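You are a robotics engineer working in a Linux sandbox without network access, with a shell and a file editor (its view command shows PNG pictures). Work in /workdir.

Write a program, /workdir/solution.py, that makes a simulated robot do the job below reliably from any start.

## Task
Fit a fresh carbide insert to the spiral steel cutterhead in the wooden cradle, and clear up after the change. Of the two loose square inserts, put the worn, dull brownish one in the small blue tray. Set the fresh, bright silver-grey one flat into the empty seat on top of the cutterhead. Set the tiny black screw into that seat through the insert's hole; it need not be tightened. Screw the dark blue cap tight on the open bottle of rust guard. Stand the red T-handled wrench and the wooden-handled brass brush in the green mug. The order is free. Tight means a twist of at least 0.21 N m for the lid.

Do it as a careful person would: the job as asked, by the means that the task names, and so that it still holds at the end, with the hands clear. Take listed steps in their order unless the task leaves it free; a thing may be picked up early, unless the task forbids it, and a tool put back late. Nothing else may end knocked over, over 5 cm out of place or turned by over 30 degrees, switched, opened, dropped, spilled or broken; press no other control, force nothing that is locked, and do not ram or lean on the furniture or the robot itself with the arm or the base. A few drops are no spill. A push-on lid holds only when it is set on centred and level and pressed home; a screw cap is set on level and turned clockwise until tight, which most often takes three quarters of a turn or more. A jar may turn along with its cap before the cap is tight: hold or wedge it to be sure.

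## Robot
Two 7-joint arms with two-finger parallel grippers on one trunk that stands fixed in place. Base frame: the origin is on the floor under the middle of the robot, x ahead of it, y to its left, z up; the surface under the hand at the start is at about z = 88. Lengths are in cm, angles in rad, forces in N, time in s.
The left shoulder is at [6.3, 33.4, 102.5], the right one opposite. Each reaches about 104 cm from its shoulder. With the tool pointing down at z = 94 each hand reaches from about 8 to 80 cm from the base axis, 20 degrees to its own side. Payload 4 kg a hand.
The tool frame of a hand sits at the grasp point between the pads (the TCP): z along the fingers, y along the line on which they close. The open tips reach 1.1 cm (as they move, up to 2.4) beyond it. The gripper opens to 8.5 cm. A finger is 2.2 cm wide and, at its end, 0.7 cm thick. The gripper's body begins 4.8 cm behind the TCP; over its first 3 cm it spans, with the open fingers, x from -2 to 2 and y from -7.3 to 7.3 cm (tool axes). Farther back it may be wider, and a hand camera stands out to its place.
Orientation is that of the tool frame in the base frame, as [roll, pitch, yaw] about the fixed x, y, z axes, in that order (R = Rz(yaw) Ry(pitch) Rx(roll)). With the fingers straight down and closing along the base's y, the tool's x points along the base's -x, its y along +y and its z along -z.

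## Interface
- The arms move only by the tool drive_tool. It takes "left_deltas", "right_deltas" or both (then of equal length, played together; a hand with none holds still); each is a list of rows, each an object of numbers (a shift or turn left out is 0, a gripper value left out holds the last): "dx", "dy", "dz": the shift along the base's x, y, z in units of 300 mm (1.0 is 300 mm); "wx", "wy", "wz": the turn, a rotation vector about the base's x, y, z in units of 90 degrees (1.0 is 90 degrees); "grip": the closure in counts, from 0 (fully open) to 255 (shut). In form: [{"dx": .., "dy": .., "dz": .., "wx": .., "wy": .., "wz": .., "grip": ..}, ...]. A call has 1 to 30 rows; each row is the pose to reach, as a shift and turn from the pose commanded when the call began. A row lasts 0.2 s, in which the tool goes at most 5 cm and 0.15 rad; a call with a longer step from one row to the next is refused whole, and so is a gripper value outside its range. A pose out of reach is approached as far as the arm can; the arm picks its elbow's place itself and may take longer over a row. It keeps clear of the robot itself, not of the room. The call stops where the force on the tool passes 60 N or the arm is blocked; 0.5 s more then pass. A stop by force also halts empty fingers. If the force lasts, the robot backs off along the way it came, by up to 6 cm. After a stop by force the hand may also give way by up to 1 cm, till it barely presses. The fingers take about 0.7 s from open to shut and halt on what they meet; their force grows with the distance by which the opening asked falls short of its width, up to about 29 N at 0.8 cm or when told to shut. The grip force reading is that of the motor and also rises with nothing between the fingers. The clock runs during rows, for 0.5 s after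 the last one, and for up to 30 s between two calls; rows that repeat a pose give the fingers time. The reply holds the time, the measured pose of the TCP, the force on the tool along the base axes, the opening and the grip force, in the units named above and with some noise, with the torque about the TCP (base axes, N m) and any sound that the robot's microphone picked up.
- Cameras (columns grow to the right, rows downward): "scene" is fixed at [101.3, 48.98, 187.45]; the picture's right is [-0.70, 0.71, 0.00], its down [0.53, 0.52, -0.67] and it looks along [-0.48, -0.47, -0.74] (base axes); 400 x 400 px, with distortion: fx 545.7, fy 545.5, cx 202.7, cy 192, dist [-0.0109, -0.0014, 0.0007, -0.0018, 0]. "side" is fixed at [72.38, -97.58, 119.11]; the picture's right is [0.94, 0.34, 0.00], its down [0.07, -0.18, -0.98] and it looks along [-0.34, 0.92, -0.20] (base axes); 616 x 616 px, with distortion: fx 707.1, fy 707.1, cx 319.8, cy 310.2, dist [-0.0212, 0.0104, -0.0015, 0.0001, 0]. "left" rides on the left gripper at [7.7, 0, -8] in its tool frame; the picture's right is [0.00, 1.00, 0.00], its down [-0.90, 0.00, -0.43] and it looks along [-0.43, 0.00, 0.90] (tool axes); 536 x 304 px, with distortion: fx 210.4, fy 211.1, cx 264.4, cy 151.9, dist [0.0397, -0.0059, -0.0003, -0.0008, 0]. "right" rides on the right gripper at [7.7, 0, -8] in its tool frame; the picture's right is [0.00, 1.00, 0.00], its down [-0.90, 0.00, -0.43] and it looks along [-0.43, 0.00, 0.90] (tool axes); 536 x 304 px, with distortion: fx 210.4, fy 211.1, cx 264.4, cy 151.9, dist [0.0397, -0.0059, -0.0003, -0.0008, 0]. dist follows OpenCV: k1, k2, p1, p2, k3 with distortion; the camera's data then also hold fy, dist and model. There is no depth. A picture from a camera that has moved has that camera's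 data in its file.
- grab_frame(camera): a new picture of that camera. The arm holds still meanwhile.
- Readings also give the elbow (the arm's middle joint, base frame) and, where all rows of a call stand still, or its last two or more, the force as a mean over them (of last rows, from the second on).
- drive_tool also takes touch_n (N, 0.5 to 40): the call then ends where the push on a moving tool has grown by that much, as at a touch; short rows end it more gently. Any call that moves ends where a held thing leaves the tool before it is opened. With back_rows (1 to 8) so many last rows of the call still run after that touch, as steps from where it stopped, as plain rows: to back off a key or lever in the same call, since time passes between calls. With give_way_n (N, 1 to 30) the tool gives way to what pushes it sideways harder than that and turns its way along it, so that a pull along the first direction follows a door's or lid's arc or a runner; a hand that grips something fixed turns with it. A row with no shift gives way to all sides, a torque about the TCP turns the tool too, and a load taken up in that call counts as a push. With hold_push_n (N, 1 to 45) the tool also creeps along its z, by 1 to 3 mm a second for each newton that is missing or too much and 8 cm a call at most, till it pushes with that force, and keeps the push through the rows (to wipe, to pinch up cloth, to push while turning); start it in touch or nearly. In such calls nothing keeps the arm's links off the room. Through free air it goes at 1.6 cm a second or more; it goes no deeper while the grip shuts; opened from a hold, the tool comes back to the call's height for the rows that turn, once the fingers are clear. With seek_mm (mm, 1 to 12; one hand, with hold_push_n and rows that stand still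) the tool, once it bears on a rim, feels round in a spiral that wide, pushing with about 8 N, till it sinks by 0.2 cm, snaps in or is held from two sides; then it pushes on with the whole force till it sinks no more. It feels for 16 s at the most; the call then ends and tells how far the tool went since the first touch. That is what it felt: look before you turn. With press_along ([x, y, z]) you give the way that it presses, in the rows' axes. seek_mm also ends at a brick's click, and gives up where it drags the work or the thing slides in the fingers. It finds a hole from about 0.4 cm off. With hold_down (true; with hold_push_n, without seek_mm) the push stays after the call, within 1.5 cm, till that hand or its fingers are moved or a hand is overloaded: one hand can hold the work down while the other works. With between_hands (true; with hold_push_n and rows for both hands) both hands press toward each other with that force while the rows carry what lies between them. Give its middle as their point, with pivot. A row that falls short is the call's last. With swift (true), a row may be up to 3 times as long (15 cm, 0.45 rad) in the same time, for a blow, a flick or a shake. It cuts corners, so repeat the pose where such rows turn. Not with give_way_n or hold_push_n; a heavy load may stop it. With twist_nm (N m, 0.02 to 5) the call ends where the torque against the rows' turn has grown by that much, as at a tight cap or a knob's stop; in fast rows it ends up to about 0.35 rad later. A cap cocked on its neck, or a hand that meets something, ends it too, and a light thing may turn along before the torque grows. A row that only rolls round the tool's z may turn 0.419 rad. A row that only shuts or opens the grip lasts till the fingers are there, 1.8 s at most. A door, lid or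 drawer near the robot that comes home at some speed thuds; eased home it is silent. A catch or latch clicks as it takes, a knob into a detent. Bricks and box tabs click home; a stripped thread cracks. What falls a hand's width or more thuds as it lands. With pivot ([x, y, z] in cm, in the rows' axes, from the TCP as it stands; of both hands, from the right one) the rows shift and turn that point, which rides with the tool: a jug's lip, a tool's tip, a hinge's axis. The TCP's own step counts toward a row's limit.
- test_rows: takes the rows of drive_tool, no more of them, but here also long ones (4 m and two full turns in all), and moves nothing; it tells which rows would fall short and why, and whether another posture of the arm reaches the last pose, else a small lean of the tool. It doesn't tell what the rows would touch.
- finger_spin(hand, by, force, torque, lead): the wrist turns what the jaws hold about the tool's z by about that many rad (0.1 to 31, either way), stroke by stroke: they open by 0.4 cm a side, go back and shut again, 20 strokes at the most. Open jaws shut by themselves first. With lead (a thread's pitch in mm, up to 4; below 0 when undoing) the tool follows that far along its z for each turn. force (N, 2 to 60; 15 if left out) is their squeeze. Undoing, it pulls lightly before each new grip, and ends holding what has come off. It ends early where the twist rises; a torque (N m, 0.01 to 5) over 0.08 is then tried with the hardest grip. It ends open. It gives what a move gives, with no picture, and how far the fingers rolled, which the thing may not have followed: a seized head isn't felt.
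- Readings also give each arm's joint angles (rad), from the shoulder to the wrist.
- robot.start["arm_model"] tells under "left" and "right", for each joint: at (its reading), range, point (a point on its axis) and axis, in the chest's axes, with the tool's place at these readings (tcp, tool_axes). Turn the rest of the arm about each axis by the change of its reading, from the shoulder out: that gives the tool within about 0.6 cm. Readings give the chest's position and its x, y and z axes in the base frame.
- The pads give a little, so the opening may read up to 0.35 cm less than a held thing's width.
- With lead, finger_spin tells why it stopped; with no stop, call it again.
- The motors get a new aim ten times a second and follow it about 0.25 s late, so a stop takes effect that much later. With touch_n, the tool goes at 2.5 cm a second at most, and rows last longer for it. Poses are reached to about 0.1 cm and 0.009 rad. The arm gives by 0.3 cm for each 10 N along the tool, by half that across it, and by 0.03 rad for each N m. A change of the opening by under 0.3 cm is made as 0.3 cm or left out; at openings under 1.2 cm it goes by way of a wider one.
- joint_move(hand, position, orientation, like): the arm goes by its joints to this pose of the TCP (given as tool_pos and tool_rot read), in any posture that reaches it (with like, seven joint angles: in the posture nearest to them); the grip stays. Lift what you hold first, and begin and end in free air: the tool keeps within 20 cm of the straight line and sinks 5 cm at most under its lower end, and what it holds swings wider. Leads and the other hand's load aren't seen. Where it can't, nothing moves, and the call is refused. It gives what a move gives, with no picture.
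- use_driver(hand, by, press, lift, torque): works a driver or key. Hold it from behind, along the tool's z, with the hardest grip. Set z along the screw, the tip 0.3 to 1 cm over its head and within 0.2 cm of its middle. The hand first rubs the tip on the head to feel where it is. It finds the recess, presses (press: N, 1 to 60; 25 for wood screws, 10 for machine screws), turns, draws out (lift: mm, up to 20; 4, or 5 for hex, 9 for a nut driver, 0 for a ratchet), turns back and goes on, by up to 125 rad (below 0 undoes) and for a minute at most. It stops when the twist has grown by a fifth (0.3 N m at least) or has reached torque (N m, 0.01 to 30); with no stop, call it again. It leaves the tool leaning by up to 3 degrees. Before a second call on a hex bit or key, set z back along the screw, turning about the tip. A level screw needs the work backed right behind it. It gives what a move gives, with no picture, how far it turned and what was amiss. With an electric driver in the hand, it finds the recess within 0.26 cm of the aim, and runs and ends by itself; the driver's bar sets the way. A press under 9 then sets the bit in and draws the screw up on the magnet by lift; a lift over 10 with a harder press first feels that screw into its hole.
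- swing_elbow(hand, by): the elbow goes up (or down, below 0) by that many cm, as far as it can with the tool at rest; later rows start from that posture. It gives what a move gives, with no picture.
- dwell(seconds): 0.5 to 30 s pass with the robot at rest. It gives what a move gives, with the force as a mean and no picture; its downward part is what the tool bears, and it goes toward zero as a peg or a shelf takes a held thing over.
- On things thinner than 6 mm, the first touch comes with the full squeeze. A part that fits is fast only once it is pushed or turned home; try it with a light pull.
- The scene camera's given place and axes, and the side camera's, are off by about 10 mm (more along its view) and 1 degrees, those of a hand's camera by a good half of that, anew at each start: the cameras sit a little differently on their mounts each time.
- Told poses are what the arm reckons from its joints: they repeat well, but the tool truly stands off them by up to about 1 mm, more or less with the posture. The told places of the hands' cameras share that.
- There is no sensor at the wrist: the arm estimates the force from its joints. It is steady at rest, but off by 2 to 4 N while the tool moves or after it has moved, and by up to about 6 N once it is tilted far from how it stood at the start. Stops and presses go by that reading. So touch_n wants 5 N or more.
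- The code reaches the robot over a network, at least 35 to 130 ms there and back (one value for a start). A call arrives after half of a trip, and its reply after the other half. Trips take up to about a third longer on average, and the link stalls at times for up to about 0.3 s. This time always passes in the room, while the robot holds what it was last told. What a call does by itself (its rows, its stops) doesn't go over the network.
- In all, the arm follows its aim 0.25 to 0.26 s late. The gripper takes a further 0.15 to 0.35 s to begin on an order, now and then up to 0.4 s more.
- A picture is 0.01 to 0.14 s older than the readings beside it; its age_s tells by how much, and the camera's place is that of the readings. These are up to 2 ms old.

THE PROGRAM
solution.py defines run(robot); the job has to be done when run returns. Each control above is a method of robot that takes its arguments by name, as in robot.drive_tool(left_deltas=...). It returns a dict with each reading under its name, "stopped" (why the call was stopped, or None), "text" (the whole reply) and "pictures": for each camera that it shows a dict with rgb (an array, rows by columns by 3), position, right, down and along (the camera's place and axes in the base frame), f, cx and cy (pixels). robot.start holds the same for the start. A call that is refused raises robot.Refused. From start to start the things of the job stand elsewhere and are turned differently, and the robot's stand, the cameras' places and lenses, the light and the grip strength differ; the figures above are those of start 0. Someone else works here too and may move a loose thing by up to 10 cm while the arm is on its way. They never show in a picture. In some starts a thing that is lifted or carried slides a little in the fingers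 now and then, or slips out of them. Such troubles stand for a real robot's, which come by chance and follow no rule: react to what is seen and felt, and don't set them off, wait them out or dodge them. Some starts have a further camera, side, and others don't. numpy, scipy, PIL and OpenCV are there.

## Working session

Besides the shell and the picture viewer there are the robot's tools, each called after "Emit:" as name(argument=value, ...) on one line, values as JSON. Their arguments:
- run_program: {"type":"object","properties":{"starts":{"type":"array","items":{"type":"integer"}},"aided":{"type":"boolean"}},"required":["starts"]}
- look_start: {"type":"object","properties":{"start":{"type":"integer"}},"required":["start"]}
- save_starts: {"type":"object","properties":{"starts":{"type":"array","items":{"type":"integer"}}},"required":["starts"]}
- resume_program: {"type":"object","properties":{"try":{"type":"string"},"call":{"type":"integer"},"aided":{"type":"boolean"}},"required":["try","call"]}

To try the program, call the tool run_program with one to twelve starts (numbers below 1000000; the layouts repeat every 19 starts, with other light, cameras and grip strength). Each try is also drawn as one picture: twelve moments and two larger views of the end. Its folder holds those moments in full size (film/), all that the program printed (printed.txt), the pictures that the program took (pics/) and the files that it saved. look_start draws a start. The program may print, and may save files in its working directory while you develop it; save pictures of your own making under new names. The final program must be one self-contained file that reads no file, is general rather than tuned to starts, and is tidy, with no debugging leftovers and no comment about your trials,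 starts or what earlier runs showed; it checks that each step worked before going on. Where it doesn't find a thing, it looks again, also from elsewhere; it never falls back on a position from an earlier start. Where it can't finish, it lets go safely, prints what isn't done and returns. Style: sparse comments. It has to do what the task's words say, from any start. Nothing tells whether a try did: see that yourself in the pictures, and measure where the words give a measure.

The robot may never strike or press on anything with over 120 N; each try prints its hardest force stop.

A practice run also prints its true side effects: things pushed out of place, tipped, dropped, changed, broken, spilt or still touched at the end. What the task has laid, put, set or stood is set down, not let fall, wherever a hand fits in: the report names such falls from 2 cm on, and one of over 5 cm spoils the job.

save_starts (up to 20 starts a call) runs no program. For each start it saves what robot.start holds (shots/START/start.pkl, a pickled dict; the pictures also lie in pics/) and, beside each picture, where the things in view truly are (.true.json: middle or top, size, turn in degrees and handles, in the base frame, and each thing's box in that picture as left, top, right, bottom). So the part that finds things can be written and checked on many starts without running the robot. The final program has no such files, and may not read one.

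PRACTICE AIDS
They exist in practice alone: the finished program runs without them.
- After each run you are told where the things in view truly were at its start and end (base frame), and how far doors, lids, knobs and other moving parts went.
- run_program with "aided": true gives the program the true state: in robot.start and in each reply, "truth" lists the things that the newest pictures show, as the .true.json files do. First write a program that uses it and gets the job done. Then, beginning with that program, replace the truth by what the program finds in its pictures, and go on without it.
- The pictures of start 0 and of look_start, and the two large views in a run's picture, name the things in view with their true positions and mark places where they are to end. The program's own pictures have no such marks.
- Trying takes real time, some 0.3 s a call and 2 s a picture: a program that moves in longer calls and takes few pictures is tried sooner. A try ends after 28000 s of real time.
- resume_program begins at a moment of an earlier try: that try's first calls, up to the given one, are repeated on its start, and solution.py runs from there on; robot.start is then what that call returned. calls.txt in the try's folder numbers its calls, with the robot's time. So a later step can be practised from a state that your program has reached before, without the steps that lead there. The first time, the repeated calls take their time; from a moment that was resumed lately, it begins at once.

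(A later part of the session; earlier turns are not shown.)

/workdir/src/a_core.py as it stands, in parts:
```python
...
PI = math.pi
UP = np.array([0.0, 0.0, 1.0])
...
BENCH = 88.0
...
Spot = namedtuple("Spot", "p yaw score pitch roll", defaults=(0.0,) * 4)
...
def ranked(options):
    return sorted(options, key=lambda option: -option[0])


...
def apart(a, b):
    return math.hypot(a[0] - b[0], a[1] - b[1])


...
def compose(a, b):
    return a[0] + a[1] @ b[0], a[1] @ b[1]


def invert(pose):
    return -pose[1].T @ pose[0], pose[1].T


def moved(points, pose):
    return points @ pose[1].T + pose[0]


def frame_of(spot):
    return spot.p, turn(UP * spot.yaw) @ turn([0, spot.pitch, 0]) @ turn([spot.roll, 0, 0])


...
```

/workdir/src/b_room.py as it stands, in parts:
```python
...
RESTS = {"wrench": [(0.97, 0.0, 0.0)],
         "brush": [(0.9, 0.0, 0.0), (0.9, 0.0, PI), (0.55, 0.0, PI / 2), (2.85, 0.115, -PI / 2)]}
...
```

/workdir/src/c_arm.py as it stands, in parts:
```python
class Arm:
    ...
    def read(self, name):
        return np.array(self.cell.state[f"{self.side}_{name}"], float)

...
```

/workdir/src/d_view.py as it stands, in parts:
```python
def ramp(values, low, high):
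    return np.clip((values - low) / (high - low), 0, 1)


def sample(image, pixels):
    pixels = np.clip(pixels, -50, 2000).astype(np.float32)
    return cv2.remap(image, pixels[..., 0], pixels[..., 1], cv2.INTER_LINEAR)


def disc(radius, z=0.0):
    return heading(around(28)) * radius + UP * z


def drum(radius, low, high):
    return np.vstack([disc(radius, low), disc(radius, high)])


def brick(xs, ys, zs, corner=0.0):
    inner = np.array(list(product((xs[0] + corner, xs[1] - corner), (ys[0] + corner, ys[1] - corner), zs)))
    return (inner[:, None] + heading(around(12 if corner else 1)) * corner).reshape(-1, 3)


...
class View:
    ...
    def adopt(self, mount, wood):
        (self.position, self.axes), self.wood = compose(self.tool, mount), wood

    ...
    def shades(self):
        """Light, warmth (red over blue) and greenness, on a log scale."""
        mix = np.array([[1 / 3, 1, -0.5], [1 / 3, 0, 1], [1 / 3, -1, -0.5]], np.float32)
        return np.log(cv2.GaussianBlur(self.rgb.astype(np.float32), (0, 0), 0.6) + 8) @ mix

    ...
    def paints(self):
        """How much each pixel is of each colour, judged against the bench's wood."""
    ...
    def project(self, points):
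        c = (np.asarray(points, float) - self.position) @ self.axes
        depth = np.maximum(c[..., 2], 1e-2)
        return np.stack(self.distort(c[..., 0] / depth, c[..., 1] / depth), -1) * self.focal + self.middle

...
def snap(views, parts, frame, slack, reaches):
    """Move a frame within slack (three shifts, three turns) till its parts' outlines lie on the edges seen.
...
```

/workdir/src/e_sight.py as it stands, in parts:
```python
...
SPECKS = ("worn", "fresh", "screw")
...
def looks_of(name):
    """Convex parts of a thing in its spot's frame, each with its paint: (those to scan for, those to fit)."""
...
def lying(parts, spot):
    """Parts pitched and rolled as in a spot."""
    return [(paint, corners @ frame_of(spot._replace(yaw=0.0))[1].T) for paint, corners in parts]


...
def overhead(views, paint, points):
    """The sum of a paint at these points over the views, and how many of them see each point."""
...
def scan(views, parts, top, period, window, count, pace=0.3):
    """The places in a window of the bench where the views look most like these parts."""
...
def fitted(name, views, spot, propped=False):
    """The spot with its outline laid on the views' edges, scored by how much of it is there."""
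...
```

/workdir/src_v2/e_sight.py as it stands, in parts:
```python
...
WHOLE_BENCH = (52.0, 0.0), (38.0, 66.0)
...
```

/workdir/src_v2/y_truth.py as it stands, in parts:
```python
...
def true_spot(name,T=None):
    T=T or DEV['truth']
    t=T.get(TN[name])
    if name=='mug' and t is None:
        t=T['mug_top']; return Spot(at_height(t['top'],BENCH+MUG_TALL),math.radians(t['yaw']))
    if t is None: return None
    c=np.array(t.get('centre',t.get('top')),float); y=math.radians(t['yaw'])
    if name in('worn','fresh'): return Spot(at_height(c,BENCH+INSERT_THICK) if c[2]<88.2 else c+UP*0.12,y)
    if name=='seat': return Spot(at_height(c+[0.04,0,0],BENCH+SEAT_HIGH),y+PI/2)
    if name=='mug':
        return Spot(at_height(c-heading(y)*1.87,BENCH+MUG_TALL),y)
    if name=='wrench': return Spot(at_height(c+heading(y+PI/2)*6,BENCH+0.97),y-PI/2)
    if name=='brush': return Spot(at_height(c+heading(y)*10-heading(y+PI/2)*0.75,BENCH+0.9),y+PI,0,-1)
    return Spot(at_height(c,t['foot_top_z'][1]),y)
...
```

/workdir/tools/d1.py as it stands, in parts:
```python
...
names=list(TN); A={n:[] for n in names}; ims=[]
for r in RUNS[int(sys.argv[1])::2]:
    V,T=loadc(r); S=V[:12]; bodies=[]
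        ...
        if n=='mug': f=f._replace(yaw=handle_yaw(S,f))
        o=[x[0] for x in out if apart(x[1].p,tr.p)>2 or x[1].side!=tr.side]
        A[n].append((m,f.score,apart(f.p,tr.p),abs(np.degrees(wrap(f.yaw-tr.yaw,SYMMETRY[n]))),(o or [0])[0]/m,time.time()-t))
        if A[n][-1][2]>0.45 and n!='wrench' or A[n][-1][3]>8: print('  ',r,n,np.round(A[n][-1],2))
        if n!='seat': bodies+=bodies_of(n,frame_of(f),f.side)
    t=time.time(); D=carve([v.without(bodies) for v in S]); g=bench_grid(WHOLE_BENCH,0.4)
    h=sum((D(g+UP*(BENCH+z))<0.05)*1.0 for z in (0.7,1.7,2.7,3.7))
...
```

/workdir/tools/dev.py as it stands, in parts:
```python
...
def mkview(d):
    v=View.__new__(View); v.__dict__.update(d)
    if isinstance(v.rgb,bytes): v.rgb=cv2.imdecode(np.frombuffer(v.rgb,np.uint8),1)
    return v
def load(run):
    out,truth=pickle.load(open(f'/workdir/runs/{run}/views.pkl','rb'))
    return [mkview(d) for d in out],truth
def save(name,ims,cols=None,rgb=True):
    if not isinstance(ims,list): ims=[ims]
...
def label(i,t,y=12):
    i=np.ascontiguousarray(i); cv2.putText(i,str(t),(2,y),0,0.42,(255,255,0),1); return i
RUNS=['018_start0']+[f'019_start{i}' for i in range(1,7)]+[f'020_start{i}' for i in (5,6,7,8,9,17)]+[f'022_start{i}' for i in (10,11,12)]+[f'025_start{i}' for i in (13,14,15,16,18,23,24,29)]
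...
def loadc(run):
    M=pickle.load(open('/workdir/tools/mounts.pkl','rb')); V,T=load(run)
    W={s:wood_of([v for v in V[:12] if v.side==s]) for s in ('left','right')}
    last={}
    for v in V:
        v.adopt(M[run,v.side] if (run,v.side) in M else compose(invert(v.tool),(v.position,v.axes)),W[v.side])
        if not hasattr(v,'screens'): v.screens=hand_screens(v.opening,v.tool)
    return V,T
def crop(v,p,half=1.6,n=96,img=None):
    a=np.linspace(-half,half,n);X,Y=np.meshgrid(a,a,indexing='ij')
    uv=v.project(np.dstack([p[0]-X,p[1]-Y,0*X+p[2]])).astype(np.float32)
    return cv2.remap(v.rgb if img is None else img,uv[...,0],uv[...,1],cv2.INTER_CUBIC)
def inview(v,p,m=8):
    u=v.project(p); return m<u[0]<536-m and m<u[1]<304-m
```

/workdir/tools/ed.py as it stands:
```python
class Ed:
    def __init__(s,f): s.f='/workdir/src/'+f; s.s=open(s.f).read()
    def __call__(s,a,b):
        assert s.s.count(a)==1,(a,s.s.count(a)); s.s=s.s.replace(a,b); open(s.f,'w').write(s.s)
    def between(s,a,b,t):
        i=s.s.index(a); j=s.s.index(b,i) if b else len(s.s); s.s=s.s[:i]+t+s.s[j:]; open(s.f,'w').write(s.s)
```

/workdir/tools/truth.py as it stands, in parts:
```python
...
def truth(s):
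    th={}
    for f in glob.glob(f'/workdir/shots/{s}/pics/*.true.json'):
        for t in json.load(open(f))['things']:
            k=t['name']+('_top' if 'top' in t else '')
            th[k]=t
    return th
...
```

```bash
cd /workdir/tools; cat > t9.py <<'E'
from dev import *
ims=[]
for r in ('026_start0','027_start1','027_start2','027_start3','027_start4','027_start5','027_start6'):
    V,T=load(r)
    for n in ('fresh','screw'):
        v=[v for v in V if v.tag=='confirm '+n][0]
        s=Spot(*v.spots['seat'][:3])
        u=v.project(s.p+UP*0.4); M=np.array([[4.0,0,110-4*u[0]],[0,4,110-4*u[1]]])
        im=cv2.warpAffine(v.rgb,M,(220,220),flags=cv2.INTER_CUBIC)
        for rad,z,c in ((0.5,0.77,(255,255,0)),(0.48,0.25,(0,255,255))):
            for q in v.project(disc(rad,z)+s.p): cv2.circle(im,tuple(np.round((M@[*q,1])*16).astype(int)),10,c,-1,cv2.LINE_AA,4)
        ims.append(label(im,r[4:]+' '+n))
    print(T['insert screw'],T['carbide insert']['foot_top_z'])
save('a',ims[0::2]+ims[1::2],7)
E
python3 t9.py
```

```text
{'name': 'insert screw', 'centre': [53.0, 7.0, 95.6], 'size': [1.0, 1.0, 0.8], 'yaw': 46.0, 'tilt': 0, 'foot_top_z': [95.2, 96.0]} [95.2, 95.5]
{'name': 'insert screw', 'centre': [52.9, 12.0, 95.6], 'size': [1.0, 1.0, 0.8], 'yaw': -80.0, 'tilt': 0, 'foot_top_z': [95.2, 96.0]} [95.2, 95.5]
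{'name': 'insert screw', 'centre': [53.0, 21.9, 95.6], 'size': [1.0, 1.0, 0.8], 'yaw': 13.0, 'tilt': 0, 'foot_top_z': [95.2, 96.0]} [95.2, 95.5]
{'name': 'insert screw', 'centre': [52.9, 7.0, 95.6], 'size': [1.0, 1.0, 0.8], 'yaw': 100.0, 'tilt': 0, 'foot_top_z': [95.2, 96.0]} [95.2, 95.5]
{'name': 'insert screw', 'centre': [47.9, 17.0, 95.6], 'size': [1.0, 1.0, 0.8], 'yaw': 72.0, 'tilt': 0, 'foot_top_z': [95.2, 96.0]} [95.2, 95.5]
{'name': 'insert screw', 'centre': [52.9, 2.0, 95.6], 'size': [1.0, 1.0, 0.8], 'yaw': 77.0, 'tilt': 0, 'foot_top_z': [95.2, 96.0]} [95.2, 95.5]
{'name': 'insert screw', 'centre': [52.9, 12.0, 95.6], 'size': [1.0, 1.0, 0.8], 'yaw': -41.0, 'tilt': 0, 'foot_top_z': [95.2, 96.0]} [95.2, 95.5]
```

View /workdir/view/a.png

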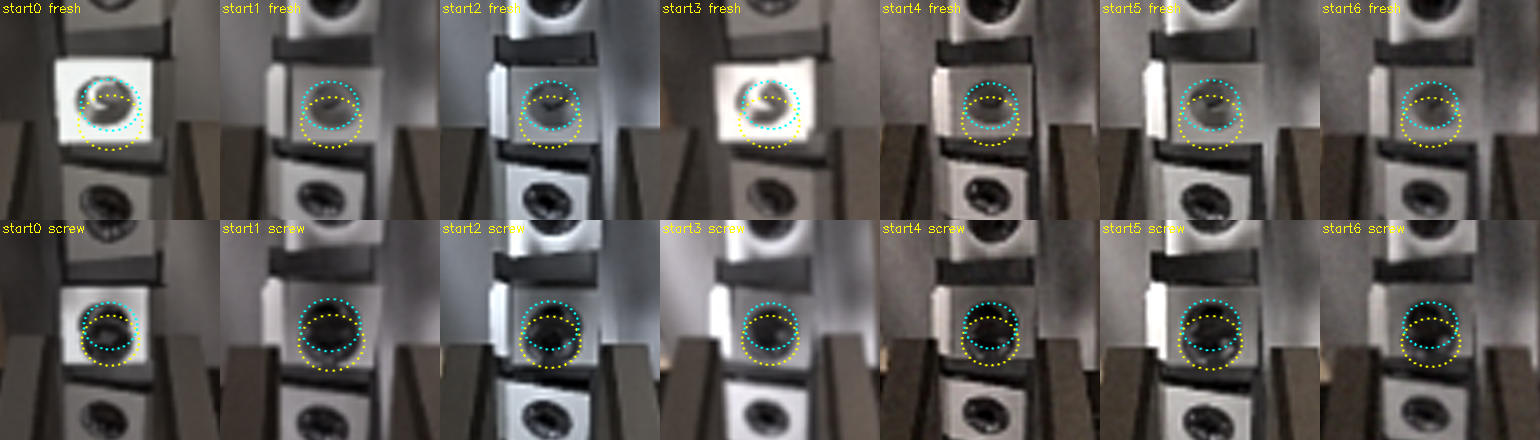

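```bash
cd /workdir/tools; sed -i 's/y+PI,0,-1)/y+PI,0,0,PI)/' ../src/y_truth.py; cat > t9.py <<'E'
from dev import *
for r in ('026_start0','027_start1','027_start2','027_start3','027_start4','027_start5','027_start6'):
    V,T=load(r); o=[]
    for n in ('fresh','screw'):
        v=[v for v in V if v.tag=='confirm '+n][0]
        s=Spot(*v.spots['seat'][:3]); p=s.p+UP*0.77
        (q,R),sh=snap([v],[('dark',drum(0.47,-0.52,0))],(p,np.eye(3)),(1.5,1.5,0,0,0,0),(4,3,2,1.5))
        inner=sample(v.paints['dark'],v.project(np.array([disc(0.25,-0.3),disc(0.15,-0.1)])+q)).mean()
        outer=np.median(sample(v.paints['dark'],v.project(disc(0.65,-0.52)[None]+q)))
        o+=[n,round(sh,2),np.round((q-p)[:2],2),round(float(inner),2),round(float(inner-outer),2)]
    print(r,*o)
E
python3 t9.py
sed -i 's/ or x\[1\].side!=tr.side//; s/,f.side)/)/; s/carve(\[v.without(bodies) for v in S\])/carve([v.without(bodies) for v in S],shapes_of("seat",true_spot("seat",V[11].truth)))/; s/^for r in RUNS\[int(sys.argv\[1\])::2\]:/for r in RUNS[int(sys.argv[1])::4]:/' d1.py; time python3 d1.py 0
```

```text
026_start0 fresh 0.6 [ 0.09 -0.11] 0.25 0.77 screw 1.0 [ 0.09 -0.05] 1.07 1.4
027_start1 fresh 0.54 [ 0.12 -0.02] 0.66 0.5 screw 0.73 [ 0.03 -0.03] 1.68 1.22
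027_start2 fresh 0.58 [-0.18  0.3 ] 0.58 0.1 screw 0.79 [ 0.04 -0.08] 1.78 1.23
027_start3 fresh 0.54 [ 0.16 -0.1 ] 0.05 0.5 screw 1.0 [-0.01  0.03] 1.57 1.04
027_start4 fresh 0.68 [-0.2   0.18] 0.64 0.4 screw 0.77 [0.03 0.06] 1.73 1.15
027_start5 fresh 0.6 [-0.19  0.25] 0.51 0.11 screw 0.88 [-0.   -0.05] 1.73 1.14
027_start6 fresh 0.58 [-0.19  0.3 ] 0.48 0.03 screw 0.78 [0.06 0.06] 1.66 1.14
   018_start0 brush [  0.8    0.74  59.32 178.86   1.    18.5 ]
   025_start13 brush [  0.77   0.82  60.75 177.42   1.    18.34]
  miss 025_start18 screw [25.4 20.3 88.8]
worn min [0.76 0.76] max [0.13 2.83 0.6  1.28]
fresh min [0.52 0.52] max [0.14 1.08 0.   1.25]
screw min [0.86 0.86] max [0.15 0.   0.   1.22]
tray min [0.47 0.84] max [0.07 0.53 0.   0.66]
seat min [0.27 0.93] max [0.08 0.18 0.   2.8 ]
cap min [0.4  0.83] max [0.19 0.   0.   0.74]
bottle min [0.29 0.71] max [0.17 0.   0.   1.29]
mug min [0.3  0.92] max [0.18 3.   0.   1.01]
wrench min [0.9 0.8] max [0.14 0.5  0.64 1.66]
brush min [0.68 0.62] max [ 60.75 178.86   1.    35.32]
real	3m40.058s
user	3m38.535s
sys	0m5.206s
```

View /workdir/view/c0.png

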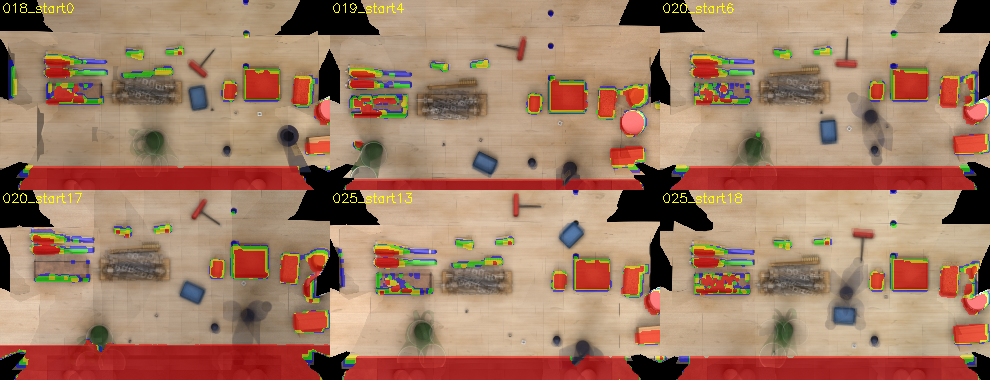

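```bash
cd /workdir/tools; cat > t10.py <<'E'
from dev import *
def centre(s): return moved(np.array([10,0.75,0]),frame_of(s))
def cands(S,window,count,tc):
    out=[]
    for k,(high,pitch,roll) in enumerate(RESTS['brush']):
        parts=lying(looks_of('brush')[0],Spot(np.zeros(3),pitch=pitch,roll=roll))
        for g in scan(S,parts,BENCH+high,2*PI,window,count):
            s=fitted('brush',S,g._replace(pitch=pitch,roll=roll))
            out.append((g.score*s.score,k,g.score,s.score,apart(centre(s),tc),np.degrees(s.yaw)))
    return ranked(out)
def show(tag,out): print(tag,' | '.join('%.2f k%d g%.2f s%.2f e%.1f y%.0f'%o for o in out[:4]),flush=True)
if sys.argv[1]=='0':
    for r in RUNS[::2]:
        V,T=loadc(r); show(r,cands(V[:12],WHOLE_BENCH,4,V[11].truth['brass brush']['centre']))
else:
    for r,sets in (('027_start4',[(78,),(79,),(80,81)]),('027_start1',[(85,86),(87,),(88,),(89,),(91,92),(93,),(95,96),(97,),(98,99),(98,99,100),tuple(range(101,113)),(113,),(114,115),(117,),(118,119)])):
        V,T=load(r)
        for I in sets:
            S=[V[i] for i in I]; tc=S[-1].truth['brass brush']['centre']
            show(f'{r[4:]} {I[:3]} t{S[-1].truth["brass brush"]["tilt"]}',cands(S,(np.array(tc[:2]),(24,24)),4,tc))
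E
(python3 t10.py 0 > o1.txt & python3 t10.py 1 > o2.txt; wait); cat o1.txt o2.txt
```

```text
018_start0 0.23 k2 g0.34 s0.67 e0.6 y-86 | 0.22 k1 g0.31 s0.71 e0.2 y93 | 0.22 k2 g0.34 s0.66 e0.6 y93 | 0.20 k2 g0.30 s0.67 e0.6 y-86
019_start2 0.21 k1 g0.30 s0.69 e0.1 y93 | 0.20 k2 g0.32 s0.64 e0.6 y-86 | 0.18 k1 g0.27 s0.66 e1.5 y-87 | 0.17 k0 g0.27 s0.63 e0.0 y-87
019_start4 0.29 k1 g0.37 s0.76 e0.1 y93 | 0.25 k2 g0.38 s0.64 e0.5 y-86 | 0.20 k2 g0.34 s0.58 e0.5 y94 | 0.19 k3 g0.36 s0.54 e0.7 y-87
019_start6 0.24 k2 g0.36 s0.65 e0.5 y-86 | 0.23 k1 g0.32 s0.72 e0.2 y93 | 0.20 k2 g0.31 s0.65 e0.5 y-86 | 0.20 k2 g0.33 s0.60 e0.5 y93
020_start6 0.24 k2 g0.36 s0.67 e0.6 y-86 | 0.23 k1 g0.32 s0.72 e0.2 y93 | 0.19 k2 g0.34 s0.57 e0.5 y93 | 0.18 k3 g0.33 s0.55 e0.6 y-86
020_start8 0.29 k1 g0.37 s0.79 e0.2 y93 | 0.23 k3 g0.31 s0.76 e77.5 y-86 | 0.21 k1 g0.26 s0.79 e0.2 y93 | 0.21 k2 g0.33 s0.62 e0.6 y93
020_start17 0.18 k2 g0.34 s0.53 e0.5 y-86 | 0.17 k1 g0.27 s0.62 e0.2 y93 | 0.16 k2 g0.30 s0.54 e0.5 y-86 | 0.16 k3 g0.31 s0.51 e0.8 y93
022_start11 0.28 k1 g0.38 s0.74 e0.1 y93 | 0.23 k2 g0.37 s0.62 e0.6 y-86 | 0.21 k2 g0.35 s0.59 e0.6 y94 | 0.20 k2 g0.32 s0.63 e0.6 y-86
025_start13 0.23 k2 g0.35 s0.65 e0.6 y-86 | 0.21 k1 g0.30 s0.70 e0.1 y93 | 0.21 k2 g0.33 s0.63 e0.6 y93 | 0.19 k3 g0.34 s0.55 e0.7 y-87
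025_start15 0.24 k2 g0.35 s0.69 e0.6 y-86 | 0.23 k1 g0.33 s0.71 e0.1 y93 | 0.23 k2 g0.33 s0.68 e0.6 y93 | 0.21 k2 g0.30 s0.69 e0.6 y-86
025_start18 0.21 k2 g0.35 s0.60 e0.7 y-86 | 0.20 k1 g0.30 s0.65 e0.1 y93 | 0.19 k3 g0.34 s0.57 e0.8 y-86 | 0.19 k2 g0.33 s0.58 e0.7 y93
025_start24 0.25 k3 g0.37 s0.67 e67.4 y3 | 0.24 k3 g0.34 s0.68 e67.4 y3 | 0.23 k1 g0.34 s0.69 e0.1 y93 | 0.23 k3 g0.34 s0.67 e67.9 y177
start4 (78,) t90 0.36 k1 g0.43 s0.84 e0.1 y93 | 0.34 k1 g0.40 s0.84 e0.1 y93 | 0.28 k2 g0.46 s0.62 e0.5 y-87 | 0.28 k2 g0.48 s0.59 e1.1 y-87
start4 (79,) t90 0.34 k1 g0.40 s0.85 e0.1 y93 | 0.24 k1 g0.30 s0.78 e0.1 y93 | 0.21 k2 g0.41 s0.51 e1.0 y-87 | 0.20 k2 g0.40 s0.50 e2.3 y-87
start4 (80, 81) t90 0.41 k1 g0.51 s0.81 e0.1 y96 | 0.31 k1 g0.41 s0.76 e2.4 y96 | 0.25 k2 g0.48 s0.51 e0.2 y101 | 0.23 k1 g0.36 s0.63 e2.1 y96
start1 (85, 86) t90 0.28 k1 g0.39 s0.73 e0.2 y99 | 0.18 k2 g0.36 s0.50 e0.5 y100 | 0.18 k3 g0.33 s0.54 e0.6 y100 | 0.17 k1 g0.29 s0.59 e1.9 y99
start1 (87,) t90 0.24 k3 g0.35 s0.69 e31.8 y-72 | 0.22 k2 g0.40 s0.56 e29.8 y-72 | 0.21 k3 g0.38 s0.56 e29.4 y-72 | 0.21 k0 g0.26 s0.79 e1.5 y99
start1 (88,) t90 0.25 k2 g0.46 s0.54 e20.9 y-63 | 0.21 k2 g0.46 s0.47 e20.0 y-63 | 0.19 k1 g0.36 s0.52 e2.2 y99 | 0.18 k1 g0.34 s0.53 e16.2 y100
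start1 (89,) t90 0.27 k2 g0.41 s0.67 e0.7 y47 | 0.23 k2 g0.34 s0.68 e2.0 y47 | 0.19 k2 g0.36 s0.54 e7.7 y-135 | 0.18 k3 g0.38 s0.49 e0.6 y47
start1 (91, 92) t90 0.34 k1 g0.44 s0.76 e0.2 y-134 | 0.32 k2 g0.38 s0.84 e0.8 y47 | 0.27 k3 g0.39 s0.70 e0.8 y47 | 0.24 k2 g0.34 s0.72 e0.8 y-135
start1 (93,) t90 0.27 k1 g0.36 s0.73 e0.2 y-134 | 0.22 k2 g0.39 s0.58 e0.8 y46 | 0.19 k2 g0.31 s0.60 e1.4 y46 | 0.18 k1 g0.38 s0.47 e3.0 y-134
start1 (95, 96) t180 0.25 k2 g0.36 s0.69 e0.4 y-111 | 0.25 k2 g0.32 s0.79 e0.2 y69 | 0.23 k3 g0.37 s0.62 e0.2 y-111 | 0.22 k3 g0.35 s0.62 e0.4 y68
start1 (97,) t180 0.30 k3 g0.41 s0.73 e0.2 y-110 | 0.26 k2 g0.42 s0.61 e0.4 y-111 | 0.25 k3 g0.38 s0.65 e1.7 y-110 | 0.23 k3 g0.37 s0.62 e0.3 y68
start1 (98, 99) t180 0.35 k2 g0.41 s0.84 e0.1 y-111 | 0.33 k2 g0.39 s0.84 e0.1 y-111 | 0.27 k2 g0.33 s0.80 e1.0 y-111 | 0.25 k3 g0.39 s0.66 e0.3 y-112
start1 (98, 99, 100) t180 0.33 k2 g0.39 s0.85 e0.0 y-111 | 0.32 k2 g0.38 s0.85 e0.1 y-111 | 0.26 k3 g0.38 s0.70 e0.2 y-112 | 0.24 k3 g0.37 s0.65 e1.2 y-112
start1 (101, 102, 103) t180 0.26 k2 g0.33 s0.79 e0.1 y-111 | 0.23 k2 g0.29 s0.79 e0.1 y-111 | 0.19 k2 g0.29 s0.66 e2.0 y-111 | 0.17 k1 g0.32 s0.54 e0.5 y-111
start1 (113,) t180 0.30 k3 g0.35 s0.84 e0.2 y-112 | 0.30 k3 g0.43 s0.70 e3.0 y-112 | 0.27 k3 g0.37 s0.73 e0.3 y70 | 0.27 k3 g0.38 s0.72 e2.5 y-112
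start1 (114, 115) t180 0.38 k2 g0.45 s0.83 e0.1 y-111 | 0.36 k3 g0.44 s0.81 e0.2 y-111 | 0.33 k2 g0.40 s0.83 e0.1 y-111 | 0.30 k3 g0.38 s0.80 e0.3 y-111
start1 (117,) t180 0.33 k3 g0.39 s0.85 e0.2 y-112 | 0.32 k2 g0.41 s0.78 e0.1 y-111 | 0.30 k3 g0.43 s0.70 e2.8 y-112 | 0.29 k2 g0.44 s0.64 e2.7 y-112
start1 (118, 119) t180 0.35 k2 g0.42 s0.82 e0.1 y-111 | 0.28 k2 g0.34 s0.82 e0.1 y-111 | 0.24 k2 g0.34 s0.69 e1.4 y-111 | 0.21 k3 g0.40 s0.54 e0.3 y-112
```

```bash
cd /workdir/tools; cat > t11.py <<'E'
from dev import *
ims=[]
for r,I in (('027_start4',(80,3)),('027_start1',(85,118,3)),('027_start2',(3,)),('027_start3',(3,)),('027_start5',(3,)),('027_start6',(3,))):
    V,T=load(r)
    for i in I:
        v=V[i]; c=np.array(V[max(i,11)].truth['brass brush']['centre'])
        if not inview(v,c,30): v=V[5]
        sh=v.shades()-v.wood
        row=[crop(v,c,12,200)]+[crop(v,c,12,200,img=x.astype(np.float32)) for x in (sh[...,1]*400+60,sh[...,2]*1000+60,v.paints['edgy']*255)]
        ims+=[label(row[0],f'{r[4:]} {v.index}')]+row[1:]
save('a',ims,8)
E
python3 t11.py
```

```text
Traceback (most recent call last):
  File "/workdir/tools/t11.py", line 8, in <module>
    sh=v.shades()-v.wood
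       ~~~~~~~~~~^~~~~~~
TypeError: unsupported operand type(s) for -: 'float' and 'NoneType'
```

View /workdir/view/a.png

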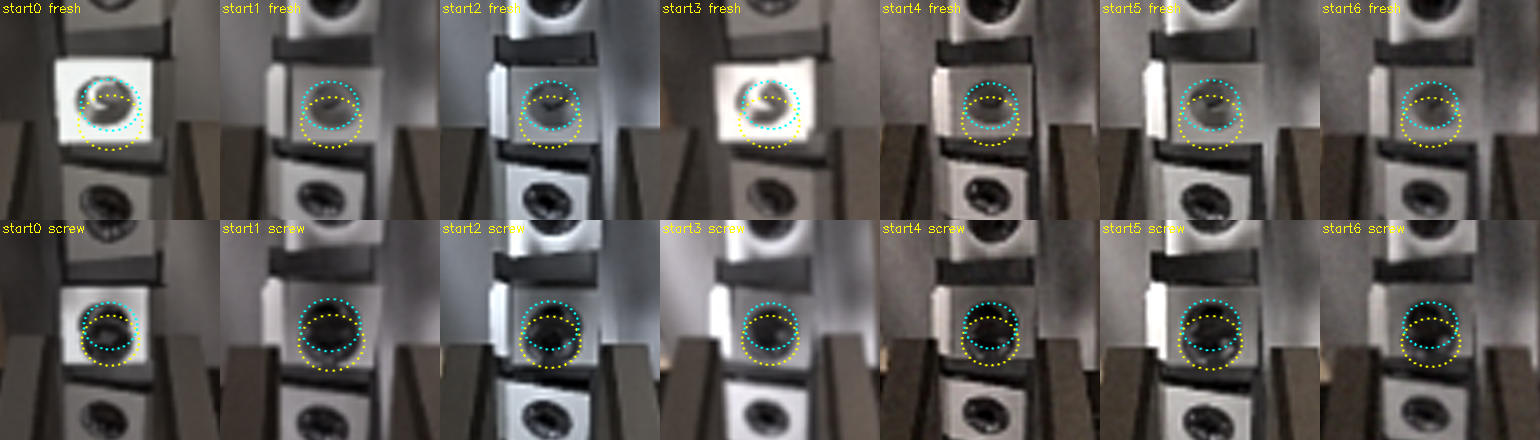

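```bash
cd /workdir/tools; python3 - <<'E'
s=open('dev.py').read()
s=s.replace("""    return [mkview(d) for d in out],truth
""","""    V=[mkview(d) for d in out]
    for v in V:
        if getattr(v,'wood',0) is None:
            w=[u for u in V if u.side==v.side and u.wood is not None]
            if w: v.adopt(compose(invert(w[0].tool),(w[0].position,w[0].axes)),w[0].wood)
    return V,truth
""")
open('dev.py','w').write(s)
E
python3 t11.py
```

```text
(no output)
```

View /workdir/view/a.png

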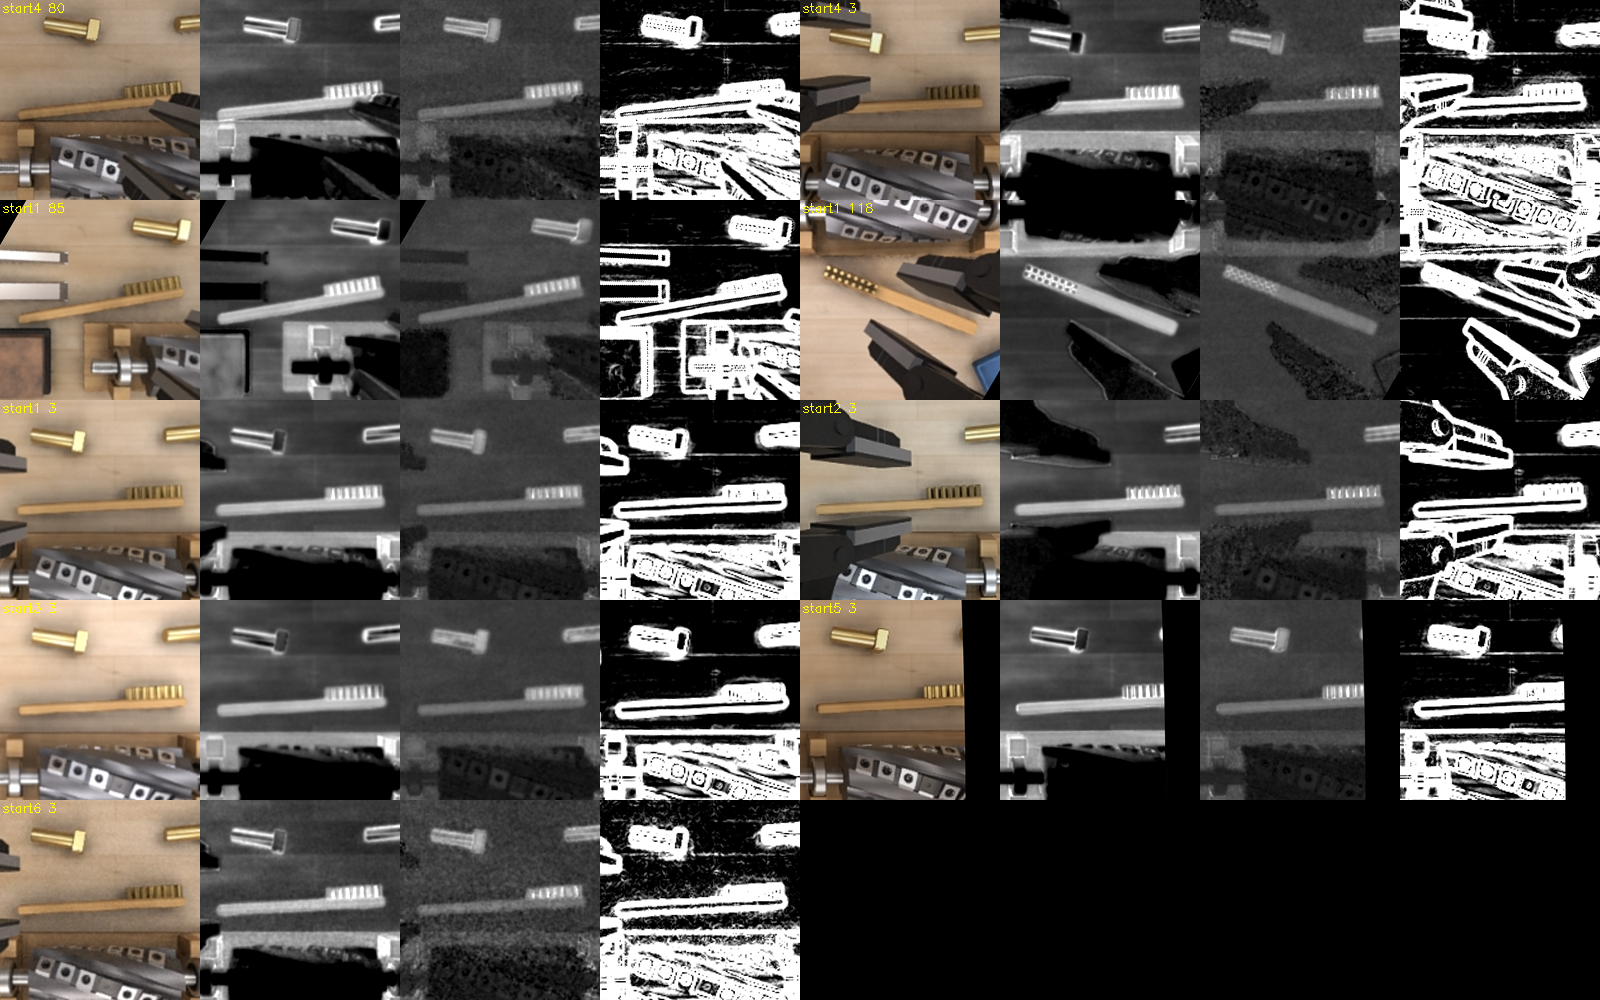

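```bash
cd /workdir/tools; cat > e2.py <<'E'
from ed import Ed
R=Ed('d_view.py')
R('''            "steel":''','''            "brass": ramp(warm, 0.08, 0.3) * ramp(green, 0.04, 0.11),
            "steel":''')
R=Ed('e_sight.py')
R.between('        stick, bristles = brick','    if name in SPECKS:','''        head, handle = (brick(xs, (-0.55, 0.55), (-0.8, 0.8), 0.3) for xs in ((0, 7.3), (6.7, 20)))
        bristles = brick((0.5, 7), (0.55, 2.0), (-0.6, 0.6))
        return [("tan", np.vstack([head, handle])), ("brass", bristles)], [("tan", handle), ("tan", np.vstack([head, bristles]))]
''')
E
python3 e2.py; python3 - <<'E'
s=open('t10.py').read()
s=s.replace("out.append((g.score*s.score,k,g.score,","""pts=moved(np.array([[(x,y,0) for x in np.arange(1,6.6,0.5)] for y in (1.0,1.3,1.6)]+[[(x,y,0) for x in np.arange(13.5,19.1,0.5)] for y in (-0.2,0,0.2)]),frame_of(s))
            tot,seen=overhead(S,'brass',pts); b=tot[:3].sum()/(seen[:3].sum()+5)-tot[3:].sum()/(seen[3:].sum()+5)
            out.append((g.score*s.score,b,k,g.score,""").replace("'%.2f k%d g","'%.2f b%.2f k%d g").replace('out[:4]','[out[0]]+[o for o in out[1:] if o[2]!=out[0][2] or abs(o[-1]-out[0][-1])>20 or abs(o[-2]-out[0][-2])>5][:2]')
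open('t10.py','w').write(s)
E
(python3 t10.py 0 > o1.txt & python3 t10.py 1 > o2.txt; wait); cat o1.txt o2.txt
```

```text
018_start0 0.31 b0.18 k1 g0.38 s0.82 e0.0 y93 | 0.25 b-0.19 k2 g0.38 s0.66 e0.6 y93 | 0.18 b-0.10 k3 g0.33 s0.55 e0.8 y94
019_start2 0.29 b0.21 k1 g0.35 s0.82 e0.1 y93 | 0.25 b-0.08 k2 g0.39 s0.64 e0.5 y93 | 0.21 b-0.08 k2 g0.30 s0.68 e0.5 y93
019_start4 0.38 b0.41 k1 g0.43 s0.89 e0.1 y93 | 0.27 b-0.03 k2 g0.43 s0.63 e0.5 y94 | 0.20 b-0.02 k2 g0.32 s0.64 e0.5 y94
019_start6 0.31 b0.23 k1 g0.37 s0.84 e0.1 y93 | 0.27 b-0.10 k2 g0.40 s0.67 e0.5 y93 | 0.18 b-0.12 k2 g0.30 s0.58 e1.4 y93
020_start6 0.31 b0.26 k1 g0.37 s0.84 e0.0 y93 | 0.26 b-0.08 k2 g0.40 s0.64 e0.5 y93 | 0.17 b-0.05 k3 g0.31 s0.56 e0.7 y93
020_start8 0.37 b0.31 k1 g0.41 s0.91 e0.1 y93 | 0.24 b-0.15 k2 g0.38 s0.64 e0.6 y94 | 0.17 b-0.09 k3 g0.34 s0.51 e0.8 y93
020_start17 0.22 b0.32 k1 g0.33 s0.67 e0.0 y93 | 0.16 b0.12 k2 g0.31 s0.53 e0.5 y93 | 0.12 b0.04 k3 g0.27 s0.46 e0.7 y93
022_start11 0.39 b0.49 k1 g0.44 s0.88 e0.0 y93 | 0.29 b-0.00 k2 g0.44 s0.66 e0.6 y94 | 0.22 b-0.01 k2 g0.34 s0.65 e0.6 y94
025_start13 0.28 b0.12 k1 g0.35 s0.80 e0.0 y93 | 0.23 b-0.20 k2 g0.35 s0.66 e0.6 y93 | 0.16 b0.06 k3 g0.33 s0.50 e0.6 y-87
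025_start15 0.30 b0.25 k1 g0.37 s0.82 e0.1 y93 | 0.28 b-0.08 k2 g0.38 s0.73 e0.6 y94 | 0.20 b-0.04 k2 g0.31 s0.63 e1.7 y94
025_start18 0.28 b0.29 k1 g0.37 s0.74 e0.0 y93 | 0.23 b-0.04 k2 g0.39 s0.58 e0.7 y94 | 0.18 b-0.03 k3 g0.32 s0.57 e0.8 y94
025_start24 0.31 b0.29 k1 g0.39 s0.80 e0.1 y93 | 0.28 b-0.11 k2 g0.40 s0.71 e0.7 y93 | 0.19 b-0.15 k2 g0.31 s0.61 e1.4 y93
start4 (78,) t90 0.41 b0.53 k1 g0.48 s0.86 e0.1 y93 | 0.22 b0.50 k3 g0.52 s0.43 e0.3 y94 | 0.20 b0.18 k2 g0.45 s0.46 e0.5 y93
start4 (79,) t90 0.39 b0.52 k1 g0.45 s0.86 e0.2 y93 | 0.17 b0.62 k0 g0.34 s0.49 e11.8 y-87 | 0.15 b0.48 k3 g0.38 s0.40 e0.2 y95
start4 (80, 81) t90 0.49 b0.62 k1 g0.55 s0.90 e0.1 y96 | 0.31 b-0.03 k2 g0.53 s0.59 e0.7 y98 | 0.26 b0.54 k3 g0.53 s0.49 e0.4 y100
start1 (85, 86) t90 0.36 b0.41 k1 g0.41 s0.88 e0.1 y99 | 0.23 b-0.02 k2 g0.40 s0.58 e0.6 y100 | 0.18 b-0.02 k3 g0.35 s0.52 e0.9 y99
start1 (87,) t90 0.27 b-0.01 k1 g0.34 s0.79 e0.1 y99 | 0.14 b0.04 k2 g0.33 s0.44 e2.8 y-79 | 0.14 b-0.03 k3 g0.31 s0.46 e1.7 y101
start1 (88,) t90 0.19 b0.21 k1 g0.36 s0.53 e1.3 y100 | 0.16 b0.11 k2 g0.36 s0.45 e20.2 y-64 | 0.16 b0.31 k0 g0.35 s0.45 e11.7 y-78
start1 (89,) t90 0.14 b0.25 k2 g0.30 s0.47 e0.7 y46 | 0.10 b0.26 k2 g0.31 s0.33 e7.3 y-134 | 0.09 b0.21 k3 g0.29 s0.31 e7.7 y-134
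start1 (91, 92) t90 0.45 b0.45 k1 g0.50 s0.89 e0.2 y-134 | 0.30 b0.03 k2 g0.42 s0.70 e0.7 y-133 | 0.25 b-0.00 k3 g0.40 s0.63 e0.8 y-134
start1 (93,) t90 0.38 b0.53 k1 g0.45 s0.83 e0.3 y-134 | 0.20 b0.54 k3 g0.39 s0.52 e0.5 y-132 | 0.19 b0.45 k3 g0.39 s0.48 e2.1 y-132
start1 (95, 96) t180 0.38 b0.35 k2 g0.46 s0.82 e0.3 y-111 | 0.35 b0.29 k3 g0.49 s0.71 e0.1 y-111 | 0.28 b0.15 k3 g0.41 s0.68 e1.8 y-111
start1 (97,) t180 0.42 b0.38 k3 g0.56 s0.74 e0.2 y-110 | 0.41 b0.13 k2 g0.54 s0.76 e0.2 y-111 | 0.31 b0.17 k2 g0.48 s0.65 e2.2 y-111
start1 (98, 99) t180 0.52 b0.37 k2 g0.56 s0.92 e0.1 y-111 | 0.42 b0.44 k3 g0.60 s0.70 e1.2 y-112 | 0.40 b0.47 k3 g0.56 s0.72 e0.2 y-112
start1 (98, 99, 100) t180 0.53 b0.41 k2 g0.57 s0.92 e0.1 y-111 | 0.44 b0.49 k3 g0.59 s0.75 e0.2 y-112 | 0.41 b0.49 k3 g0.54 s0.75 e0.2 y-112
start1 (101, 102, 103) t180 0.40 b0.33 k2 g0.46 s0.87 e0.1 y-111 | 0.22 b0.32 k3 g0.46 s0.49 e0.3 y-112 | 0.21 b-0.06 k1 g0.35 s0.59 e0.5 y-111
start1 (113,) t180 0.38 b0.11 k2 g0.46 s0.82 e1.5 y-112 | 0.38 b0.26 k3 g0.45 s0.83 e0.9 y-112 | 0.37 b0.33 k3 g0.49 s0.75 e2.8 y-112
start1 (114, 115) t180 0.51 b0.46 k2 g0.55 s0.93 e0.2 y-111 | 0.50 b0.47 k3 g0.55 s0.92 e0.1 y-111 | 0.40 b0.42 k3 g0.48 s0.82 e1.7 y-111
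start1 (117,) t180 0.43 b0.27 k3 g0.47 s0.91 e0.2 y-112 | 0.40 b0.11 k2 g0.45 s0.89 e0.1 y-112 | 0.38 b0.15 k2 g0.48 s0.79 e2.1 y-112
start1 (118, 119) t180 0.49 b0.46 k2 g0.54 s0.91 e0.1 y-111 | 0.31 b0.11 k3 g0.52 s0.60 e0.4 y-113 | 0.24 b-0.06 k1 g0.38 s0.64 e0.5 y-111
```

```bash
cd /workdir; for d in runs/025* runs/026* runs/027*; do echo -n "$(basename $d) "; sed -n '/== step cap/,/result cap/p' $d/log.txt | grep -E "took|feel|finger_spin|result|load cap" | sed -E "s/ +/ /g; s/stopped: the twist.*//; s/F \[.*open/o/; s/(left|right) #[0-9]+ t [0-9.]+//; s/'//g; s/\{centre.*foot_top_z://; s/strokes.*//; s/# [0-9]+ finger_spin [0-9.]+ \[fingers//; s/load cap.*err/err/; s/open.*//" | tr '\n' ' ' | cut -c1-230; echo; done; cd tools; cat > t8.py <<'E'
from dev import *
for r in ('026_start0','027_start1','027_start2','027_start3','027_start4','027_start5','027_start6'):
    V,T=load(r)
    print(r,[(v.tag,round(v.tool[0][2],2),v.truth['lid']['foot_top_z']) for v in V if v.cur=='cap' and 'lid' in v.seen][-3:],T['rust guard bottle']['foot_top_z'],T['lid']['size'])
E
python3 t8.py
```

```text
025_start13  took  [ 30.04 -24.97 93.34] o 2.9 44.7  feel True  [ 26.91 -35.34 106.02] o 2.9 44.8   rolled: 4.363,   result cap  [103.0, 104.6]} 

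025_start14  took  [ 29.95 -25.04 93.35] o 2.93 39.8  feel True  [ 36.24 -48.8 106.08] o 2.93 39.7   rolled: 4.468,   result cap  [103.0, 104.6]} 

025_start15  took  [ 29.97 -19.98 93.36] o 2.9 34.4  feel True  [ 39.35 -42.57 105.98] o 2.9 33.9   rolled: 4.416,   result cap  [103.1, 104.7]} 

025_start16  took  [ 29.97 -24.96 93.29] o 2.92 28.5  feel True  [ 25.24 -40.06 106.93] o 2.92 28.8   rolled: 7.4,   result cap  [103.0, 104.6]} 

025_start18  took  [ 29.98 -19.98 93.38] o 2.91 33.3  feel True  [ 48.44 -8.78 105.99] o 2.91 34.3   rolled: 4.294,   result cap  [103.1, 104.7]} 

025_start23  took  [ 25.02 -14.95 93.39] o 2.93 33.3  feel True  [ 22.58 -30.33 106.07] o 2.93 33.1   rolled: 4.573,   result cap  [103.0, 104.6]} 

025_start24  took  [ 30.01 -29.95 93.35] o 2.96 31.4  feel True  [ 33.78 -40.21 105.96] o 2.96 31.4   rolled: 4.538,   result cap  [103.1, 104.7]} 

025_start29  took  [ 25.02 -19.99 93.44] o 2.92 27.0  feel True  [ 24.93 -8.31 105.96] o 2.92 26.9   rolled: 4.241,   result cap  [103.0, 104.6]} 

026_start0  err [0.05 0.07 0.02] tilt 0   took  [ 29.96 -25.06 93.46] o 2.96 29.2  feel True  [ 35.65 -48.95 106.85] o 2.96 28.8   rolled: 5.131,   result cap  [103.0, 104.6]} 

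027_start1  err [ 0.03 0.04 -0.01] tilt 0   took  [ 30.03 -20.04 93.35] o 2.96 37.2  feel True  [ 44.49 -24.8 106.92] o 2.96 38.4   rolled: 6.51,   result cap  [103.0, 104.6]} 

027_start2  err [ 0. -0.03 0.02] tilt 0   took  [29.96 -9.99 93.35] o 2.91 32.1  feel True  [ 26.28 -17.56 106.01] o 2.91 32.0   rolled: 4.555,   result cap  [103.0, 104.6]} 

027_start3  err [ 0.05 -0.01 -0.01] tilt 0   took  [ 30.11 -25. 93.38] o 2.96 24.4  feel True  [ 37.22 -47.33 106.02] o 2.96 24.7   rolled: 4.049,   result cap  [103.0, 104.6]} 

027_start4  err [ 0.07 -0.04 -0.06] tilt 0   took  [ 25.08 -14.96 93.43] o 2.96 34.3  feel True  [ 22.39 -30.28 105.94] o 2.96 34.5   rolled: 4.59,   result cap  [103.1, 104.7]} 

027_start5  err [ 0.07 0.02 -0.02] tilt 0   took  [ 30.17 -30.02 93.36] o 2.97 40.2  feel True  [ 33.62 -40.1 106.94] o 2.97 40.1   rolled: 2.094,    rolled: 0.017,    rolled: 0.0,   result cap  [103.3, 104.9]} 

027_start6  err [ 0.08 0.03 -0.05] tilt 0   took  [ 30.06 -19.97 93.33] o 2.97 28.4  feel True  [ 43.18 -18.55 106.02] o 2.91 28.8   rolled: 4.433,   result cap  [103.0, 104.6]} 

026_start0 [('sight bottle', np.float64(113.28), [110.7, 112.3]), ('sight bottle', np.float64(113.28), [110.7, 112.3]), ('confirm cap', np.float64(112.63), [103.0, 104.6])] [88.0, 104.3] [3.0, 3.0, 1.6]
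027_start1 [('sight bottle', np.float64(113.28), [110.7, 112.3]), ('sight bottle', np.float64(113.28), [110.7, 112.3]), ('confirm cap', np.float64(112.59), [103.0, 104.6])] [88.0, 104.3] [3.0, 3.0, 1.6]
027_start2 [('sight bottle', np.float64(113.24), [110.6, 112.2]), ('sight bottle', np.float64(113.24), [110.6, 112.2]), ('confirm cap', np.float64(111.71), [103.0, 104.6])] [88.0, 104.3] [3.0, 3.0, 1.6]
027_start3 [('sight bottle', np.float64(113.27), [110.6, 112.2]), ('sight bottle', np.float64(113.27), [110.6, 112.2]), ('confirm cap', np.float64(111.66), [103.0, 104.6])] [88.0, 104.3] [3.0, 3.0, 1.6]
027_start4 [('sight bottle', np.float64(113.23), [110.7, 112.3]), ('sight bottle', np.float64(113.23), [110.7, 112.3]), ('confirm cap', np.float64(111.64), [103.1, 104.7])] [88.0, 104.3] [3.0, 3.0, 1.6]
027_start5 [('sight bottle', np.float64(113.28), [110.6, 112.3]), ('sight bottle', np.float64(113.28), [110.6, 112.3]), ('confirm cap', np.float64(113.67), [103.3, 104.9])] [88.0, 104.3] [3.0, 3.0, 1.6]
027_start6 [('sight bottle', np.float64(113.32), [110.6, 112.3]), ('sight bottle', np.float64(113.32), [110.6, 112.3]), ('confirm cap', np.float64(111.77), [103.0, 104.6])] [88.0, 104.3] [3.0, 3.0, 1.6]
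```

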